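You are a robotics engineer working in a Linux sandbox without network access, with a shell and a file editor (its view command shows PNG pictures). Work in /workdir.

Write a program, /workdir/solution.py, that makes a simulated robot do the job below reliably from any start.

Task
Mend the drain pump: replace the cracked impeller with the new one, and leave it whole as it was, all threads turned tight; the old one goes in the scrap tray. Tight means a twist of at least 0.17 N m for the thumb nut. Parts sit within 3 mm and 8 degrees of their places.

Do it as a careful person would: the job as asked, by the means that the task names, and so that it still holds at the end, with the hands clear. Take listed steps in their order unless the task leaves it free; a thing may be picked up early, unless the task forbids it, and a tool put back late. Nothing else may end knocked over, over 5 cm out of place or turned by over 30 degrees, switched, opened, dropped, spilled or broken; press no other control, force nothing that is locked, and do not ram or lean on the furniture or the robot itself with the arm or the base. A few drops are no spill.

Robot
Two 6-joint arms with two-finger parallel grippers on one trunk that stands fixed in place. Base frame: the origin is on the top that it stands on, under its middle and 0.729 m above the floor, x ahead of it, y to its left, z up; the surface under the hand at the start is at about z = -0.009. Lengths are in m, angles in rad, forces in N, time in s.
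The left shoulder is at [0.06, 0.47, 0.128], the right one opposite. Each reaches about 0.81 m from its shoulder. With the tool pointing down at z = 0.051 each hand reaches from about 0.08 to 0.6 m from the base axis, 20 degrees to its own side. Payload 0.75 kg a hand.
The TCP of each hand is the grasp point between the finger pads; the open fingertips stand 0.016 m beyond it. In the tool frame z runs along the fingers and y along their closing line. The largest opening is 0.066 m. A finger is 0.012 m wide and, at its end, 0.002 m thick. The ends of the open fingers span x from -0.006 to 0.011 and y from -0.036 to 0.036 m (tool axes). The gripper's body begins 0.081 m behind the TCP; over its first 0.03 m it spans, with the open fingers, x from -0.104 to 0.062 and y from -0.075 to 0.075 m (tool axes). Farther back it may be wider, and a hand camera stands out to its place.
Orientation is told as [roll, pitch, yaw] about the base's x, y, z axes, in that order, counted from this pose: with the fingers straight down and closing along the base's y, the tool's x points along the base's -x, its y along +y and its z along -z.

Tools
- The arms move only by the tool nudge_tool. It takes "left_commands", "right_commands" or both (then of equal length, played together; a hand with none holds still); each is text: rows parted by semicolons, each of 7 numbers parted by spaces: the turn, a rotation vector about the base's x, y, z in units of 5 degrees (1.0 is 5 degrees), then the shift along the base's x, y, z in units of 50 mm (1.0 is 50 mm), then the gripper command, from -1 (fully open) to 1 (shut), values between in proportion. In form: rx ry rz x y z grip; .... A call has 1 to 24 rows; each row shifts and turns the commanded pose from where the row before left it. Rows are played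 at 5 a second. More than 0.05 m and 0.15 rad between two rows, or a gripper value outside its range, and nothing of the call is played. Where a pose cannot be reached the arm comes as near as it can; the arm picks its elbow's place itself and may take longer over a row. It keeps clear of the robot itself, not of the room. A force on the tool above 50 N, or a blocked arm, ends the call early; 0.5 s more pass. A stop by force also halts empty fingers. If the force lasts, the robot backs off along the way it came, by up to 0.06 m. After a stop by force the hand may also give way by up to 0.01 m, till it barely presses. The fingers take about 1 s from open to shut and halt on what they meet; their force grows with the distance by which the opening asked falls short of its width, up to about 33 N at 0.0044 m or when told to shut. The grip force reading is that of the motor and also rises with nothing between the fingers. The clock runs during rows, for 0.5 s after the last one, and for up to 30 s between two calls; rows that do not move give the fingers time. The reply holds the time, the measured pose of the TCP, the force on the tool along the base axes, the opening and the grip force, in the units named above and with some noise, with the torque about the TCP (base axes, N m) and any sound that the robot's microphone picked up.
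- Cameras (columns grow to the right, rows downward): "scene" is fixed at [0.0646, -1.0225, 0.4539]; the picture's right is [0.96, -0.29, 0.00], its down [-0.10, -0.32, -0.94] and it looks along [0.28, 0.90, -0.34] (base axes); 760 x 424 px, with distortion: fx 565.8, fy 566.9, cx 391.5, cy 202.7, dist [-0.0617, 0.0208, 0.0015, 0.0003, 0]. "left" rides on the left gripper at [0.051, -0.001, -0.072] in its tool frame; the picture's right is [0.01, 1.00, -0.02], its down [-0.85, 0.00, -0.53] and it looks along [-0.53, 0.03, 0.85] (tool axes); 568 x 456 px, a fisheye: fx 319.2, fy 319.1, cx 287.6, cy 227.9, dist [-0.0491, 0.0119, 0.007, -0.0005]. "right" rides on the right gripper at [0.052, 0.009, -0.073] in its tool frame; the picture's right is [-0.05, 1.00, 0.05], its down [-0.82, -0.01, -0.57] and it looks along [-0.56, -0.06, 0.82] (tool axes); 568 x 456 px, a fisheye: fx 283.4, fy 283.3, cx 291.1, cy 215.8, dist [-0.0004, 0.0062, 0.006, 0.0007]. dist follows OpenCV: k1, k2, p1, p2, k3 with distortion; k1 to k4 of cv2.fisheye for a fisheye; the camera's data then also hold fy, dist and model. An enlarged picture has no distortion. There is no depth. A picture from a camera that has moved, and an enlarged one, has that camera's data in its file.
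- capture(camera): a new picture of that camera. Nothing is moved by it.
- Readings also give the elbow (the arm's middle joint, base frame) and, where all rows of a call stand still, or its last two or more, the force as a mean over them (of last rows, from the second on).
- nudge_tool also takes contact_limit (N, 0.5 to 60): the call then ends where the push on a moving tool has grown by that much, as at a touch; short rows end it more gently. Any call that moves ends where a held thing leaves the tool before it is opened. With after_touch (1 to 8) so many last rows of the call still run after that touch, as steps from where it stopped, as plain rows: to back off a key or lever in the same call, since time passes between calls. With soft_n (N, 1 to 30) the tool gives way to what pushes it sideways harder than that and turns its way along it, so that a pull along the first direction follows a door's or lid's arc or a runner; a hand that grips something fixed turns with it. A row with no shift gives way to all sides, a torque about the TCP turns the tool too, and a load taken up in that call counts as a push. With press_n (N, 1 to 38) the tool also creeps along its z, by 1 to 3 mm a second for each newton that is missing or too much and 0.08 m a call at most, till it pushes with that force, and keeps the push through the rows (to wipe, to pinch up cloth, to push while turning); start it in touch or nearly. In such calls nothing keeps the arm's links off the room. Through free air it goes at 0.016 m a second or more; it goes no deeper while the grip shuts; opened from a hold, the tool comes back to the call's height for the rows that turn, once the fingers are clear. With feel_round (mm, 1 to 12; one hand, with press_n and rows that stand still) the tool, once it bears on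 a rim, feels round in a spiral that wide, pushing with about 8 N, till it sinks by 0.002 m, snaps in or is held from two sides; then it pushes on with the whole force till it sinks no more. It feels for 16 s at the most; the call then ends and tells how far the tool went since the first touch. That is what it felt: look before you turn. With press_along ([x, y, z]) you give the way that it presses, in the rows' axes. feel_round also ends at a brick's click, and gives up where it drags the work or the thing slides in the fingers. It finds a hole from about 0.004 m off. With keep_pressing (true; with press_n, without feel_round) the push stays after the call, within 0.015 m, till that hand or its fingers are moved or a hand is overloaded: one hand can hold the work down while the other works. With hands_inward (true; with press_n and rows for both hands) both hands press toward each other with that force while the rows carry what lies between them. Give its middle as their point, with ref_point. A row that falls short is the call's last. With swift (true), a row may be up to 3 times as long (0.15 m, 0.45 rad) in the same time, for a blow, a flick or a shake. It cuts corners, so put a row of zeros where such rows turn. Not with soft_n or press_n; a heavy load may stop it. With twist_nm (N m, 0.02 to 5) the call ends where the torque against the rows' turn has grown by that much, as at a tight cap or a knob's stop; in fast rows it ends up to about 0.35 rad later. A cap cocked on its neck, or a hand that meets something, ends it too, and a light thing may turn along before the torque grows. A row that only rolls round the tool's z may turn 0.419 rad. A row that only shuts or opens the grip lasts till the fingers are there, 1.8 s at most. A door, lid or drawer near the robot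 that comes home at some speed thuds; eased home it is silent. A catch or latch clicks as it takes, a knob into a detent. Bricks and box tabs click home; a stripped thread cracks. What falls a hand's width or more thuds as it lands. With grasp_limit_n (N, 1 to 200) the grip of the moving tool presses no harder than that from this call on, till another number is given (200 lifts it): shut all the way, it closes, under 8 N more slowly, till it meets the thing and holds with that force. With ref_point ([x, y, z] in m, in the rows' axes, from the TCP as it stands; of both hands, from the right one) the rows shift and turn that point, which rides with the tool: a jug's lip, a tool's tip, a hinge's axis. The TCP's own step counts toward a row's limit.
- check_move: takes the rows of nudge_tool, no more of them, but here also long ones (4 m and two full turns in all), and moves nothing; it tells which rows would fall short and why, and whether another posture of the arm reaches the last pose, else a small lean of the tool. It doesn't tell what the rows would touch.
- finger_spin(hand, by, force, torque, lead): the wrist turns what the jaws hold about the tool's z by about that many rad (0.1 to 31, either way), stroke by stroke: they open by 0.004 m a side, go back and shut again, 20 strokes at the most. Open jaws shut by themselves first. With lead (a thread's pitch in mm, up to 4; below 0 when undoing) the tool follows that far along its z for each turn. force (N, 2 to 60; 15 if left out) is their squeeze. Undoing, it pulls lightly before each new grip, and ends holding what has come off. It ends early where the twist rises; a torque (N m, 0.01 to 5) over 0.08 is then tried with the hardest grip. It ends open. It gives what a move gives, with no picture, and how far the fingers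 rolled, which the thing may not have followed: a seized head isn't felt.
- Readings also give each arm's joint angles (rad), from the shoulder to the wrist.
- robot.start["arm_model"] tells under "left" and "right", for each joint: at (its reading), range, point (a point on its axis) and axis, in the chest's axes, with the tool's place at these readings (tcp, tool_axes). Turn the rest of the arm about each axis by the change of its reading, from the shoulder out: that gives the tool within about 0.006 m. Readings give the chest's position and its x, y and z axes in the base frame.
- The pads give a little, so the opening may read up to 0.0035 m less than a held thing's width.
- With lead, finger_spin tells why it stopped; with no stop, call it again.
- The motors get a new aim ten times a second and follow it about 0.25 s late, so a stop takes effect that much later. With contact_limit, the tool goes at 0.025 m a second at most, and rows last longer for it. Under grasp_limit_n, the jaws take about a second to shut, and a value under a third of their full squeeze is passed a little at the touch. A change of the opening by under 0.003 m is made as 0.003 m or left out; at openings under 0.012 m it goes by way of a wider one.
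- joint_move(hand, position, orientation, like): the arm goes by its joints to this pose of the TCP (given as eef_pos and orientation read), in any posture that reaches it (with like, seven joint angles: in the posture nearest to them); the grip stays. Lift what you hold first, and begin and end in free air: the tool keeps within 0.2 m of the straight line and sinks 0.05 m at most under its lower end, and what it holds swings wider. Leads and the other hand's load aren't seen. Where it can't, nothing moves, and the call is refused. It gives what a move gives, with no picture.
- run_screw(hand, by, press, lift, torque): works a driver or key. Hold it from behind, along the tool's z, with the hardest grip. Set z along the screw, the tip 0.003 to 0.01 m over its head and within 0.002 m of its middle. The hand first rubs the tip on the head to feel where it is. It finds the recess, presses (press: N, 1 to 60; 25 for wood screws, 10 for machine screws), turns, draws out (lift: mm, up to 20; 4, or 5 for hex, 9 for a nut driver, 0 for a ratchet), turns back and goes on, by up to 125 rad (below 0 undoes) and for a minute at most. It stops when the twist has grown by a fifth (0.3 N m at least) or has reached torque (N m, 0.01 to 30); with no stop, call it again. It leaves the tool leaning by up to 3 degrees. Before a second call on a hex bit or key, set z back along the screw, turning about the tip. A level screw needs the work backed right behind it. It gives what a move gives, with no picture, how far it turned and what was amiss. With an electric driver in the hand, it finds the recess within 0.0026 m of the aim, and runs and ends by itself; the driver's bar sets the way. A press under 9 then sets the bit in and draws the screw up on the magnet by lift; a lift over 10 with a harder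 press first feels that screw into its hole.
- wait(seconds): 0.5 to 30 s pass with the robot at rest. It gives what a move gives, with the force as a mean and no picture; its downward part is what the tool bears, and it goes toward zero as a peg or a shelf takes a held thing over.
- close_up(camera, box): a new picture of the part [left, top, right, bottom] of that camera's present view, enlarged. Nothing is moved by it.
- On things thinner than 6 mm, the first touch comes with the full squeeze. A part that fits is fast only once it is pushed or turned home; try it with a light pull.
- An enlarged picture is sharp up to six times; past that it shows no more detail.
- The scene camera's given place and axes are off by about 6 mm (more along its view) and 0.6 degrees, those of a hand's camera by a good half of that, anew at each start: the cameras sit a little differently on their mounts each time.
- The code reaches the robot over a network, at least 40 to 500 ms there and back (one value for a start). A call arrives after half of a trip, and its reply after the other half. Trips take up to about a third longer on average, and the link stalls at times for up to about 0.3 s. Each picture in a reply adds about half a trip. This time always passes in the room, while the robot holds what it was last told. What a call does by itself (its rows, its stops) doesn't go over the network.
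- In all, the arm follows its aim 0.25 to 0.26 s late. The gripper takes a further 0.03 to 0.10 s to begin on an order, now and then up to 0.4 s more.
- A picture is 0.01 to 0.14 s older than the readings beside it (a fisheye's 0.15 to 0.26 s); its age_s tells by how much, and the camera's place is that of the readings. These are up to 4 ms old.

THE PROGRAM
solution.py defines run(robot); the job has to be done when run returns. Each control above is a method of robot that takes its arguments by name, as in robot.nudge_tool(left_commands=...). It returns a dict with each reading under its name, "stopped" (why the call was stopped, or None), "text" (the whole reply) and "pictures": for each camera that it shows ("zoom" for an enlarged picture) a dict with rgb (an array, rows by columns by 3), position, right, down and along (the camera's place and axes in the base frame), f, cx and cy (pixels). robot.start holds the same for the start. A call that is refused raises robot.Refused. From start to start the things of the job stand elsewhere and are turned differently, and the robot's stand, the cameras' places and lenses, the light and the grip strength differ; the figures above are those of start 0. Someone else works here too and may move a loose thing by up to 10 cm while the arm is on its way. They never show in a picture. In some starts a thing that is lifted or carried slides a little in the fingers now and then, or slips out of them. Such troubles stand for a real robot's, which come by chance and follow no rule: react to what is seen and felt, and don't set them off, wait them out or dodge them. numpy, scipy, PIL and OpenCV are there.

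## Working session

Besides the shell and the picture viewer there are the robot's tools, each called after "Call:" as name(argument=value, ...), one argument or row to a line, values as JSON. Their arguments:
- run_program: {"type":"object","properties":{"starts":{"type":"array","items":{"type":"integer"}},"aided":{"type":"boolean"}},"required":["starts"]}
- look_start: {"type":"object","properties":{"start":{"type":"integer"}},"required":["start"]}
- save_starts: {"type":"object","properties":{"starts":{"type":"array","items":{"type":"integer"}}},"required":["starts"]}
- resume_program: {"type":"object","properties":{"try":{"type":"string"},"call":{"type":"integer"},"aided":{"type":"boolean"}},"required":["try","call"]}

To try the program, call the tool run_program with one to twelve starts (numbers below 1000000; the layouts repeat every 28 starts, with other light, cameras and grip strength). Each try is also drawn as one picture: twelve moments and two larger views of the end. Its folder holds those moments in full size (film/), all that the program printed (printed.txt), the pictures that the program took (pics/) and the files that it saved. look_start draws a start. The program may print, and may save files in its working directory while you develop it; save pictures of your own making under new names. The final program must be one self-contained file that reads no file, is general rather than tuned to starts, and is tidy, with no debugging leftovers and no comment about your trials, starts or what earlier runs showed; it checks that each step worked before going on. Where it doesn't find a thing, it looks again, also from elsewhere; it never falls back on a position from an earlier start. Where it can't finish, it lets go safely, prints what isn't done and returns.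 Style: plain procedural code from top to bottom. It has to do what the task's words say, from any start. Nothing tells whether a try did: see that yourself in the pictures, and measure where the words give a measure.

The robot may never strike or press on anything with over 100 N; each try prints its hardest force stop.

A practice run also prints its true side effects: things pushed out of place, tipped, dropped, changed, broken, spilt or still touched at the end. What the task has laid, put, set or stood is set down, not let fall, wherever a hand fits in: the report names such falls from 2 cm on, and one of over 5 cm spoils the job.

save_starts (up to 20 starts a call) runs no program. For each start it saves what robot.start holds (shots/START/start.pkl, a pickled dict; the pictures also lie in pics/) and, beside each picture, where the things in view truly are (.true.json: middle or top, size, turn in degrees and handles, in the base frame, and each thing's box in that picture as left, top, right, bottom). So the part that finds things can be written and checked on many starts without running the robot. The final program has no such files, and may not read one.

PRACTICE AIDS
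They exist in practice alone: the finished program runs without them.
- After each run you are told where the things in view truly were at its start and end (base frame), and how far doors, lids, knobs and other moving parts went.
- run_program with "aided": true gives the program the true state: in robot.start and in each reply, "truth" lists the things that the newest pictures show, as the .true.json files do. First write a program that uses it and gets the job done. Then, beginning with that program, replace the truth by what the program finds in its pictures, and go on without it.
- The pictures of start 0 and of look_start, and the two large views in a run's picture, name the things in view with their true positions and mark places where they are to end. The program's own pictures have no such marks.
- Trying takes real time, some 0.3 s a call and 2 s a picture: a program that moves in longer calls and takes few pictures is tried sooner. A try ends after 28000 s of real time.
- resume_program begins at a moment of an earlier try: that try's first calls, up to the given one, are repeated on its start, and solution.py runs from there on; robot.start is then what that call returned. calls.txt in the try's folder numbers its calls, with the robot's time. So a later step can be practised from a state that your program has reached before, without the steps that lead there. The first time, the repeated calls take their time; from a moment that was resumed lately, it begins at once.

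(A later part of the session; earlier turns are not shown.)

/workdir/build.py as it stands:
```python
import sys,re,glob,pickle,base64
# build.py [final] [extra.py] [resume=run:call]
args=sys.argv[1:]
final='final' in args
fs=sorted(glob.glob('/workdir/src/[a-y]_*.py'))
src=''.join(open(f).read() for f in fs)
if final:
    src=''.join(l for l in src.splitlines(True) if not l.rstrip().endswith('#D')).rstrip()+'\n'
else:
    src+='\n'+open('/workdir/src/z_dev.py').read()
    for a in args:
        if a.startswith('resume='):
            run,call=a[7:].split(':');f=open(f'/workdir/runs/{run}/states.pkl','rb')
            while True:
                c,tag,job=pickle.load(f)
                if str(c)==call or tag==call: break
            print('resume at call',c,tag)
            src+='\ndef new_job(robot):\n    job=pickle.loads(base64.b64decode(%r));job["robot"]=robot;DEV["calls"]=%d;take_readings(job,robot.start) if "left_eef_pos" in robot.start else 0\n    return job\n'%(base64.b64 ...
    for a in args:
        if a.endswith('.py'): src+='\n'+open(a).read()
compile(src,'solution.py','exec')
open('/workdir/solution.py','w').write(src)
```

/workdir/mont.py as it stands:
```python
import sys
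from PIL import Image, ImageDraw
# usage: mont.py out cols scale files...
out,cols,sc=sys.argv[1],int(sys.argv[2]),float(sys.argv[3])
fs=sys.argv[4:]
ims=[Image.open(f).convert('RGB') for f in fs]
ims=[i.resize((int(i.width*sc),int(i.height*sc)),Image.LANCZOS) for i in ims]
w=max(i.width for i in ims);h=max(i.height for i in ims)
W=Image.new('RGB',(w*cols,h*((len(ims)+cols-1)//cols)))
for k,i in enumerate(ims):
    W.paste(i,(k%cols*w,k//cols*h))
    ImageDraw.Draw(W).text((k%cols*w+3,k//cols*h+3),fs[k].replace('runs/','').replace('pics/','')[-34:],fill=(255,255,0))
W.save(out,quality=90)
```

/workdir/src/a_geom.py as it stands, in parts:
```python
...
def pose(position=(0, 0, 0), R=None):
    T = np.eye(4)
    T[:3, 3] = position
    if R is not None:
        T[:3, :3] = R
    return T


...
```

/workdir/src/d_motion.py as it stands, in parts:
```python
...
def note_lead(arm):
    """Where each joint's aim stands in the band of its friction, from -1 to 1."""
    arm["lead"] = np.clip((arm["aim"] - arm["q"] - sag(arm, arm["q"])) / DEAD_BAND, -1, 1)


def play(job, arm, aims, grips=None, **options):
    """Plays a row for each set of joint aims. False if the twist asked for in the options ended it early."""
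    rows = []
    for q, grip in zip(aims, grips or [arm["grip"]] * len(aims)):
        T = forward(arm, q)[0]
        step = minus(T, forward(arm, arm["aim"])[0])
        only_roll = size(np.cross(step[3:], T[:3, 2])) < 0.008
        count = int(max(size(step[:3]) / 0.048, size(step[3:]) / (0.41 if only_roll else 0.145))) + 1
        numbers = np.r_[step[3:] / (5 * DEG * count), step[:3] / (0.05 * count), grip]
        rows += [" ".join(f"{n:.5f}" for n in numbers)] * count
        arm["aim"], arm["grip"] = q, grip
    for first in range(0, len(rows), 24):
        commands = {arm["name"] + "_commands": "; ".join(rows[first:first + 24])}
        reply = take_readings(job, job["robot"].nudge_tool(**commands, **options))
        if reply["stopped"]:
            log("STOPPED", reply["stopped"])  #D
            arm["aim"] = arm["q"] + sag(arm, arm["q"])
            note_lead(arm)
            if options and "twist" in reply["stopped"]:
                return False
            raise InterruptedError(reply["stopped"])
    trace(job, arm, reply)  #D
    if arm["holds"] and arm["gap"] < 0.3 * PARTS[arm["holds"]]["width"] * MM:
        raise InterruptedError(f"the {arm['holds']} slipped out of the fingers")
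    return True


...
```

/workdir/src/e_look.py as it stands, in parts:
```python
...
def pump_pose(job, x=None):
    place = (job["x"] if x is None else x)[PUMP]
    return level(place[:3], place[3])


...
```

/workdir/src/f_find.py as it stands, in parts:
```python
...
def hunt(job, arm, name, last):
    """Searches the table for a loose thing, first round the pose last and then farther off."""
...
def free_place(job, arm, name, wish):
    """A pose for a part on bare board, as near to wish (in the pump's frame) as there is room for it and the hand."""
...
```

```bash
cd /workdir && grep -rhoE "stopped in row.{0,200}" runs/*/log.txt runs/*/printed.txt | sed -E 's/[0-9]+/N/g' | sort | uniq -c; sed -i 's/if options and "twist" in reply\["stopped"\]:/if options and ("twist" in reply["stopped"] or "torque" in reply["stopped"]):/' src/d_motion.py
cat > x7.py <<'EOF'
_nj=new_job
def new_job(robot):
    job=_nj(robot);job['tints']={};job['done']=4;right=job['arms']['right']
    for a in job['arms'].values(): a['trim']=np.zeros(6);note_lead(a)
    hunt(job, right, "new impeller", pump_pose(job) @ pose((-0.07, -0.14, 0)))
    hunt(job, right, "tray", pump_pose(job) @ pose((0.04, -0.22, 0)))
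    free_place(job,right,'right nut',(0.09, -0.1, 0))
    return job
EOF
python3 build.py x7.py resume=014_start27:open
```

```text
      2 stopped in row N (left hand): the force on the tool passed its limit at N N (the readings are from after the stop); the commanded pose is now the measured one
      2 stopped in row N (left hand): the force on the tool passed its limit at N N (the readings are from after the stop); the commanded pose is now the measured one']
      2 stopped in row N (right hand): the held thing left the tool; the commanded pose is now the measured one
      2 stopped in row N (right hand): the held thing left the tool; the commanded pose is now the measured one']
resume at call 250 open
```

Call:
resume_program(
  try="014_start27",
  call=250,
)

```text
start 27: the program crashed; ended at 445 s after 27 calls; force stops 0; side effects: the hand isn't clear of dp worn; picture: runs/018_start27/film.png
truly, at the start (base frame, m): new impeller middle [0.136, -0.065, 0.022], turned -6.0 degrees; pump housing middle [0.245, -0.012, 0.098], turned -88.0 degrees; inlet cover middle [0.261, -0.012, 0.133], turned -88.0 degrees; thumb nut middle [0.26, 0.04, 0.133], turned -88.0 degrees; thumb nut middle [0.263, -0.064, 0.133], turned -88.0 degrees; scrap top [0.301, -0.246, 0.015], turned 90.0 degrees; pump motor middle [0.266, -0.012, 0.074], turned -88.0 degrees; scrap tray middle [0.301, -0.246, 0.022], turned 90.0 degrees; pump repair board middle [0.26, -0.022, 0.005], turned -90.0 degrees; leaflet middle [0.518, -0.389, 0.132], turned -89.0 degrees
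truly, at the end (base frame, m): new impeller middle [0.136, -0.065, 0.022], turned -6.0 degrees; pump housing middle [0.176, 0.165, 0.03], turned -87.0 degrees; inlet cover middle [0.311, 0.23, 0.027], turned -63.0 degrees; thumb nut middle [0.358, 0.113, 0.019], turned -148.0 degrees; thumb nut middle [0.369, -0.057, 0.019], turned -177.0 degrees; cracked impeller middle [0.26, -0.013, 0.099], turned -88.0 degrees; scrap top [0.301, -0.246, 0.015], turned 90.0 degrees; pump motor middle [0.265, -0.013, 0.074], turned -87.0 degrees; pump repair board middle [0.26, -0.022, 0.005], turned -90.0 degrees; scrap tray middle [0.301, -0.246, 0.022], turned 90.0 degrees; bleach jug middle [0.441, 0.498, 0.145], turned 149.0 degrees; thread stand parts board middle [0.497, -0.221, -0.174], turned -90.0 degrees
[ WARN:0@14.873] global loadsave.cpp:1063 imwrite_ Unsupported depth image for selected encoder is fallbacked to CV_8U.
Traceback (most recent call last):
  File "solution.py", line 1327, in run
    step(job, take_turn(job, side), *what)
    ~~~~^^^^^^^^^^^^^^^^^^^^^^^^^^^^^^^^^^
  File "solution.py", line 1294, in scrap
    take_off(job, arm, name)
    ~~~~~~~~^^^^^^^^^^^^^^^^
  File "solution.py", line 1144, in take_off
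    draw_off(job, arm)
    ~~~~~~~~^^^^^^^^^^
  File "solution.py", line 1125, in draw_off
    raise InterruptedError(f"the {name} does not come off")
InterruptedError: the old impeller does not come off
```

```bash
cd /workdir && wc -l runs/017_start27/log.txt; grep -v "learn\|saw.*pump" runs/017_start27/log.txt | cut -c1-150 | head -150
```

```text
wc: runs/017_start27/log.txt: No such file or directory
grep: runs/017_start27/log.txt: No such file or directory
```

```bash
cd /workdir && cut -c1-170 runs/018_start27/log.txt; python3 mont.py v/a.jpg 3 0.8 runs/018_start27/d*{hunt,tray,new_imp,bare}*.jpg
```

```text
[251]     glide right miss [-0.2  1.9 -2.1] lead [ 1.  1. -1.  1. -1. -1.] [  1.   5. -10.   1.   6.  -9.] trim [0. 0. 0. 0. 0. 0.]
[252]   saw d0252_001_hunt_new_impeller score 0.87 392
[253]   saw d0253_002_new_impeller score 0.82 392
[253]    locate new impeller 0.82 [ 0.1385 -0.0609  0.0105] yaw 23.7 tilt 0.1
[254]     glide right miss [ 0.2 -0.5 -0.6] lead [-1.   1.  -1.   0.8  1.  -0.9] [ -1.  10. -11.  -1.   3.   3.] trim [-1. -2. -0. -0.  2. -1.]
[255]   saw d0255_003_hunt_tray score 0.95 215
[256]   saw d0256_004_tray score 0.85 215
[256]    locate tray 0.85 [ 0.3039 -0.2442  0.0111] yaw -0.4 tilt 1.2
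[257]     glide right miss [0.4 0.5 0.4] lead [ 1.   1.  -1.  -0.9  1.   1. ] [ 5.  6. -4. -3. -2.  2.] trim [-0. -2. -0. -1.  3.  2.]
[258]    way right nut [0.    1.105 0.    0.   ] usual 1.11
[258]    place right nut [ 0.095 -0.101  0.   ]
[258] CHECKPOINT s4 real 15 s
[258]    way old impeller [11.813  1.433  0.023  0.015] usual 1.43
[260]     glide right miss [ 0.4 -0.9  5.7] lead [ 1.   0.8  1.   1.  -1.  -1. ] [ 7. 18. 10. -3. -5. -1.] trim [ 0. -4.  1. -1.  2.  1.]
[261]   saw d0261_005_pump score 0.89 921
[261]    learn right True chi 1.4 pump [ 0.2643 -0.0073  0.0099  0.036 ] scale 0.9980 [-23.   4.  -5.  64. -10. -25.]
[262]   saw d0262_006_old_impeller score 0.79 401
[262]    seated old impeller 0.79 [ 0.09  0.   -0.42] yaw 0.1 tilt 0.0
[262]     settle [ -0.6   0.4 -11.1  -9.7  -0.4  -1.2]
[263]     settle [ 0.3  0.9  1.7 -2.4 -0.5  0.8]
[264]     creep [ -0.1   0.1 -19.    1.3   1.9   4.3] behind 0.7 F [0.5 0.7 2.2]
[265]     creep [ 0.5  0.1 -9.7 -1.9  0.6  4.4] behind 1.4 F [0.9 1.7 1.3]
[266]     creep [ 0.1 -0.1 -2.7  3.  -0.1  4.2] behind 1.2 F [ 0.4 -0.3  0.2]
[267]     creep [-0.2 -0.2  0.   7.8 -1.8  3.1] behind 1.0 F [-0.7 -2.5  0.7]
[267]     settle [-0.2 -0.2  0.   7.8 -1.8  3.1]
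[268]   * shut right tip [ 0.6  2.5 83.1] lean [-0.2  0.4] F [-2.3 -6.   0.2] M [ 0.05 -0.06 -0.1 ] gap 0.0147 lead [ 5. 16. -5.  0. -1. -4.]
[270]     creep [-0.   0.1 23.5 -0.   0.   0. ] behind 6.0 F [ 2.1  6.9 -4.3]
[271]     creep [ 0.4  0.7 23.6 -1.9  0.4  0.4] behind 12.1 F [ 3.1  9.8 -8.1]
[272]     creep [ 1.3  2.5 18.3  9.3 -4.7 -0.4] behind 12.8 F [  0.1  -0.1 -12.1]
[273]     creep [ 1.5  3.1 17.   9.3 -4.7 -0.6] behind 17.5 F [  2.3   5.3 -12.3]
[274]     creep [ 1.   2.6 -7.2 -4.6  2.7 -0.4] behind 4.8 F [ 4.5 10.5 -7.8]
[275]     creep [ 1.   2.5 -7.4 -8.6  3.4 -0. ] behind 9.0 F [ 1.   0.4 -2.8]
[276]     creep [ 1.   2.5 -7.5 -8.6  3.4 -0. ] behind 13.1 F [-2.8 -6.9  0.9]
```

View /workdir/v/a.jpg

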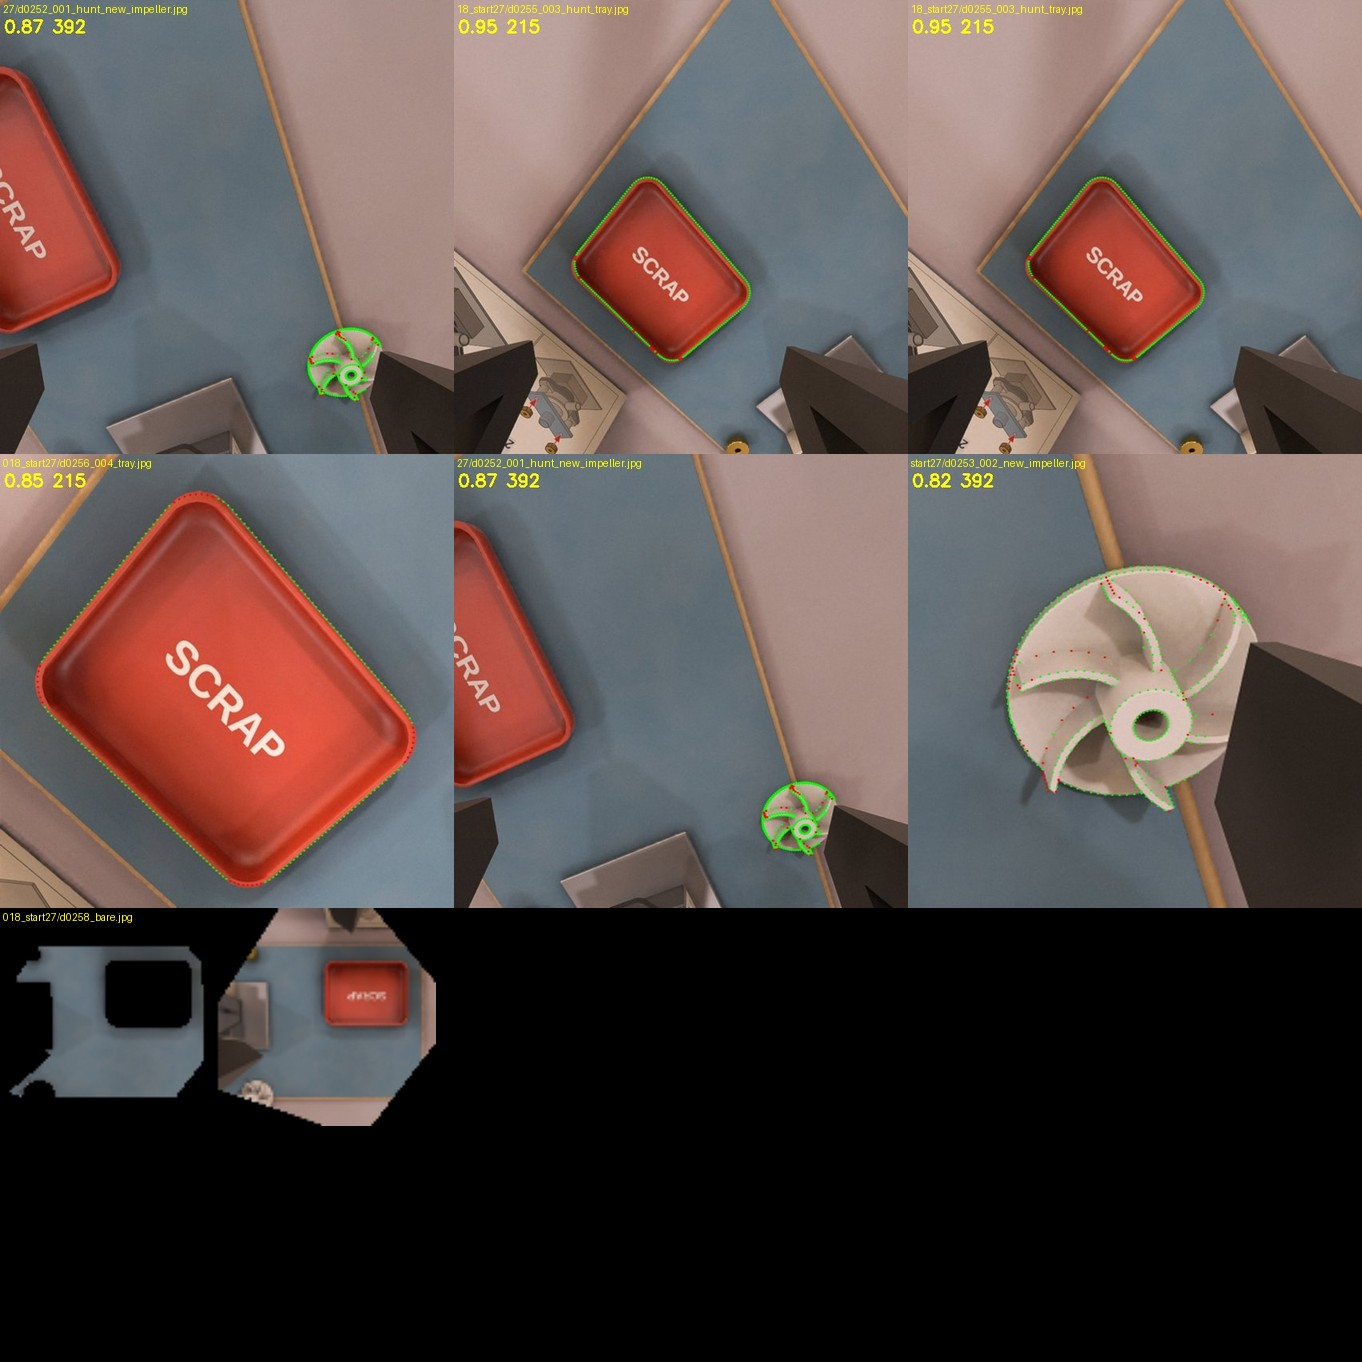

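```bash
cd /workdir && ls && wc -l src/*.py && cat src/a_geom.py src/b_parts.py
```

```text
P.json
build.py
cams.pkl
cams.py
dev.py
devmodels.py
fing.py
fr.py
imp.py
k.py
k2.py
kin.py
leads.py
mont.py
obs.pkl
off.py
pics
refit.py
runs
shots
solution.py
src
start0
summ.py
t.py
tray.py
v
x1.py
x2.py
x3.py
x4.py
x5.py
x6.py
x7.py
  192 src/a_geom.py
   57 src/b_parts.py
  141 src/c_vision.py
  270 src/d_motion.py
  134 src/e_look.py
  251 src/f_find.py
  138 src/g_handle.py
   64 src/h_nuts.py
   84 src/y_job.py
   42 src/z_dev.py
 1373 total
import cv2
import numpy as np
from numpy.lib.stride_tricks import sliding_window_view
from scipy.linalg import block_diag
from scipy.spatial import ConvexHull

MM = 0.001
DEG = np.pi / 180
UP = np.array([0.0, 0.0, 1.0])
FINGERS_DOWN = np.diag([-1.0, 1.0, -1.0])


# ---------------------------------------------------------------- poses

def rot(vector):
    return cv2.Rodrigues(np.asarray(vector, float))[0]


def rotvec(R):
    v = np.array([R[2, 1] - R[1, 2], R[0, 2] - R[2, 0], R[1, 0] - R[0, 1]]) / 2
    sine, cosine = np.linalg.norm(v), (np.trace(R) - 1) / 2
    if cosine < -0.9:
        return cv2.Rodrigues(np.ascontiguousarray(R))[0].ravel()
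    return v * (np.arctan2(sine, cosine) / sine if sine > 1e-12 else 1.0)


def pose(position=(0, 0, 0), R=None):
    T = np.eye(4)
    T[:3, 3] = position
    if R is not None:
        T[:3, :3] = R
    return T


def level(position, yaw):
    return pose(position, rot(UP * yaw))


def inv(T):
    return pose(-T[:3, :3].T @ T[:3, 3], T[:3, :3].T)


def apply(T, points):
    return np.asarray(points, float) @ T[:3, :3].T + T[:3, 3]


def shifted(T, by):
    return pose(T[:3, 3] + by, T[:3, :3])


def plus(T, step):
    """T after a shift step[:3] and a turn step[3:] about its own origin."""
    return pose(T[:3, 3] + step[:3], rot(step[3:]) @ T[:3, :3])


def minus(A, B):
    """The step that takes B to A."""
    return np.r_[A[:3, 3] - B[:3, 3], rotvec(A[:3, :3] @ B[:3, :3].T)]


def unit(v):
    return v / np.maximum(np.linalg.norm(v, axis=-1, keepdims=True), 1e-12)


def size(v):
    return float(np.linalg.norm(v))


def wrap(angle, period=2 * np.pi):
    return (angle + period / 2) % period - period / 2


def yaw_of(T):
    return float(np.arctan2(-T[0, 1], T[1, 1]))


def tilt_of(T):
    return float(np.arccos(np.clip(T[2, 2], -1, 1)))


def swing(a, b):
    """The smallest rotation that takes direction a to direction b."""
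    axis = np.cross(a, b)
    return rot(unit(axis) * np.arctan2(size(axis), np.dot(a, b)))


# ---------------------------------------------------------------- shapes (given in mm)

def path(points, spacing=1.5):
    """Evenly spaced rows of [point, direction] along a polyline."""
    points = np.asarray(points, float)
    steps = np.diff(points, axis=0)
    ends = np.r_[0, np.cumsum(np.linalg.norm(steps, axis=1))]
    count = max(2, int(round(ends[-1] / spacing)))
    at = (np.arange(count) + 0.5) * ends[-1] / count
    k = np.searchsorted(ends, at) - 1
    along = unit(steps[k])
    return np.c_[points[k] + along * (at - ends[k])[:, None], along]


def ring(radius, z, y=0.0, count=None):
    count = count or int(np.clip(4 * radius, 28, 120))
    a = np.arange(count) * 2 * np.pi / count
    return np.c_[radius * np.cos(a), y + radius * np.sin(a), np.full(count, z), -np.sin(a), np.cos(a), 0 * a]


def piece(edges=(), corners=None, sides=()):
    """Sharp edges, the corners of a convex body that hides what is behind it, and round sides."""
    return {"edges": list(edges), "bodies": [] if corners is None else [np.asarray(corners, float)],
            "sides": list(sides)}


def cylinder(radius, z0, z1, y=0.0, hole=0.0, top_radius=None, foot=True, top=True):
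    upper = top_radius or radius
    edges = [ring(upper, z1, y)] * top + [ring(radius, z0, y)] * foot + [ring(hole, z1, y)] * bool(hole)
    corners = np.r_[ring(radius, z0, y, 24), ring(upper, z1, y, 24)][:, :3]
    return piece(edges, corners, [np.array([0, y, z0, radius, 0, y, z1, upper])])


def prism(outline, z0, z1, spacing=2.0, foot=True):
    outline = np.asarray(outline, float)
    low, high = (np.c_[outline, np.full(len(outline), z)] for z in (z0, z1))
    edges = [path(np.r_[face, face[:1]], spacing) for face in [high] + [low] * foot]
    if len(outline) == 4:
        edges += [path([a, b], spacing) for a, b in zip(low, high)]
    return piece(edges, np.r_[low, high])


def block(x0, x1, y0, y1, z0, z1, spacing=2.0, foot=True):
    return prism([(x0, y0), (x1, y0), (x1, y1), (x0, y1)], z0, z1, spacing, foot)


def wall(line, thickness, z0, z1):
    """The pieces of a thin upright wall along a curved line."""
    out = unit(np.cross(np.gradient(line, axis=0), UP)) * thickness / 2
    tops, feet = ([line + side * out + UP * z for side in (-1, 1)] for z in (z1, z0))
    edges = [path(np.r_[top, foot[-1:]], 1.8) for top, foot in zip(tops, feet)] + [path(foot, 3.5) for foot in feet]
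    return [piece(edges)] + [piece(corners=np.vstack([e[k:k + 3:2] for e in tops + feet])) for k in range(0, len(line) - 2, 2)]


def round_outline(circles):
    """The outline of a band stretched round circles (x, y, radius)."""
    points = np.vstack([ring(r, 0, y, 72)[:, :2] + (x, 0) for x, y, r in circles])
    return points[ConvexHull(points).vertices]


def placed(pieces, T):
    R = T[:3, :3]
    return [{"edges": [np.c_[apply(T, e[:, :3]), e[:, 3:] @ R.T] for e in p["edges"]],
             "bodies": [apply(T, b) for b in p["bodies"]],
             "sides": [np.r_[apply(T, s[:3]), s[3], apply(T, s[4:7]), s[7]] for s in p["sides"]]} for p in pieces]


def shape(pieces, scale=1.0):
    """Pieces joined into one model, in metres."""
    k = scale * MM
    bodies = [b * k for p in pieces for b in p["bodies"]]
    faces = [np.unique(ConvexHull(b).equations.round(7), axis=0) for b in bodies]
    edges = [e for p in pieces for e in p["edges"]] + [np.zeros((0, 6))]
    return {"edges": np.vstack(edges) * [k, k, k, 1, 1, 1], "sides": [s * k for p in pieces for s in p["sides"]],
            "faces": np.vstack(faces + [np.zeros((0, 4))]), "first": np.cumsum([0] + [len(f) for f in faces])[:-1]}


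def hidden(model, points, eye, margin=-0.15 * MM):
    """Which points the model's bodies hide from the eye (all in the model's frame)."""
    if not len(model["faces"]) or not len(points):
        return np.zeros(len(points), bool)
    normals, offsets = model["faces"][:, :3], model["faces"][:, 3] - margin
    at_point = (points @ normals.T + offsets).astype(np.float32)
    change = (normals @ eye + offsets).astype(np.float32) - at_point
    change[change == 0] = 1e-12
    crossing = -at_point / change
    enter = np.maximum.reduceat(np.where(change < 0, crossing, 0), model["first"], axis=1)
    leave = np.minimum.reduceat(np.where(change > 0, crossing, 1), model["first"], axis=1)
    return (np.maximum(enter, 0) < np.minimum(leave, 1)).any(axis=1)


def outlines(model, eye):
    """The model's sharp edges and the outlines of its round sides, as seen from the eye."""
    rows = [model["edges"]]
    for side in model["sides"]:
        a, b = side[:3], side[4:7]
        axis = unit(b - a)
        height = (eye - a) @ axis
        out = eye - a - height * axis
        cosine = (side[3] + (side[7] - side[3]) * height / size(b - a)) / max(size(out), 1e-9)
        if abs(cosine) < 0.9:
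            for sign in (-1, 1):
                way = cosine * unit(out) + sign * np.sqrt(1 - cosine ** 2) * np.cross(axis, unit(out))
                rows.append(path([a + way * side[3], b + way * side[7]], 2 * MM))
    return np.vstack(rows)


# ---------------------------------------------------------------- the pump's parts, each with its foot at z = 0

STUD_Y, STUD_TOP = 52.0, 125.9
COVER = [block(-23.9, 23.9, -64, 64, 0, 7.7), cylinder(12.93, 7.7, 24.7, top=False),
         cylinder(14.16, 24.7, 31.85, hole=10.87, top_radius=12.5), piece([ring(4, 7.7, y) for y in (-STUD_Y, STUD_Y)])]
NUT = [cylinder(6.4, 0, 5.4, top=False), cylinder(12.2, 5.4, 15.8, hole=3.5)]
KNURL = ring(1, 0, count=72)[:, :3] * [[1 if mark == "^" else 0.96] for mark in
                                       "^^_^^^__^^__^__^^^__^^_^^^_^^^_^^^_^^^__^^__^^_^^__^^__^^___^___^___^^__"]
KNURLED_NUT = [piece([path(np.r_[KNURL, KNURL[:1]] * radius + UP * z, 0.5)
                      for radius, z in ((12.5, 5.35), (12.5, 15.5), (12.1, 16), (3.66, 16))], cylinder(12, 5.5, 15.9)["bodies"][0])]
OUTLET = [cylinder(9.52, 36, 62.9, top=False, foot=False), cylinder(10.67, 62.9, 70, hole=7.35, top_radius=9)]
HOUSING = ([cylinder(36.4, 0, 21.45), cylinder(21.67, 21.45, 37.85, hole=13.74)]
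           + [block(-11, 11, side * 35, side * 63.9, 0, 7.6) for side in (-1, 1)]
           + [cylinder(8.9, 7.6, 37.65, side * STUD_Y, hole=4) for side in (-1, 1)]
           + placed(OUTLET, pose((0, 0, 11.25), rot((0, -np.pi / 2, 0)))))
VANE = wall([rot(UP * (0.527 + 0.61 * t))[:, 0] * (7.6 + 18.2 * t) for t in np.linspace(0, 1, 9)], 1.6, 2.2, 12.5)
IMPELLER = ([cylinder(26, 0, 2.2), cylinder(8, 2.2, 21.2, hole=3.4, foot=False)]
            + [p for k in range(6) for p in placed(VANE, level((0, 0, 0), k * np.pi / 3))])
FLANGE = round_outline([(0, 0, 43.9)] + [(x, y, 7.65) for x in (-9.15, 9.15) for y in (-59.05, 59.05)])
MOTOR = ([block(-49.5, 59.4, -74.45, 74.45, 0, 6.6, 3, foot=False), block(-30.5, 30.5, -30.1, 30.1, 6.6, 33.4, 4),
          piece(corners=block(28, 57, -30, 30, 6, 36)["bodies"][0]), cylinder(23.5, 33.4, 60.3, top=False, foot=False),
          prism(FLANGE, 60.3, 68), piece([ring(30.9, 70.7, count=90), ring(28.05, 70.55, count=90)])]
         + [cylinder(2.87, 68, 124.4, side * STUD_Y, top=False) for side in (-1, 1)]
         + [cylinder(2.87, 124.4, STUD_TOP, side * STUD_Y, top_radius=2, foot=False) for side in (-1, 1)])
TRAY = [prism(round_outline([(x, y, 17) for x in (-33, 33) for y in (-48, 48)]), 0, 22, foot=False)]

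# seat: its place on the motor; pin: how far the shaft or stud reaches up from there; width: across the fingers;
# tips: the fingertips' height on it; turns: its symmetry
PARTS = {
    "old impeller": {"pieces": IMPELLER, "seat": (0, 0, 70.4), "pin": 19, "width": 16, "tips": 14.5, "top": 21.5, "turns": 6},
    "new impeller": {"pieces": IMPELLER, "seat": (0, 0, 70.4), "pin": 19, "width": 16, "tips": 14.5, "top": 21.5, "turns": 6},
    "housing": {"pieces": HOUSING, "seat": (0, 0, 68), "pin": 58, "width": 43.3, "tips": 25, "top": 38, "turns": 1},
    "cover": {"pieces": COVER, "seat": (0, 0, 105.8), "pin": 20.1, "width": 27, "tips": 15, "top": 32, "turns": 2},
    "left nut": {"pieces": NUT, "seat": (0, STUD_Y, 113.7), "pin": 12.2, "width": 24.6, "tips": 4, "top": 16, "turns": 0},
    "right nut": {"pieces": NUT, "seat": (0, -STUD_Y, 113.7), "pin": 12.2, "width": 24.6, "tips": 4, "top": 16, "turns": 0},
}

# The hand, in the tool's frame.
FINGERTIP = 15.8 * MM
PAD_MIDDLE = 3.0 * MM
NUT_AXIS = 2.0 * MM
WIDEST = 0.066
WRIST_END = 2.85


def finger_shape(gap):
    """Both fingers in the tool's frame, with the edges that the hand's camera sees in outline."""
    outline = np.array([(-14.3, 3.64, -20), (-1.35, 0, 15.8), (8.68, 0, 15.8), (8.68, 1.6, 15.8), (15.5, 18.15, -20)])
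    wedge = np.r_[outline, [(-1.35, 1.6, 15.8), (-29, 7.7, -60), (23.3, 7.7, -60), (23.3, 37, -60), (-29, 37, -60)]]
    knuckle = np.array([(x, y, z) for x in (-30, 20) for y in (12, 42) for z in (-24, -60)])
    pieces = []
    for side in (-1, 1):
        flip, out = (1, side, 1), (0, side * (gap / 2 / MM - 0.1), 0)
        pieces += [piece([path(outline * flip + out, 0.6)], wedge * flip + out), piece([], knuckle * flip + out)]
    return shape(pieces)
```

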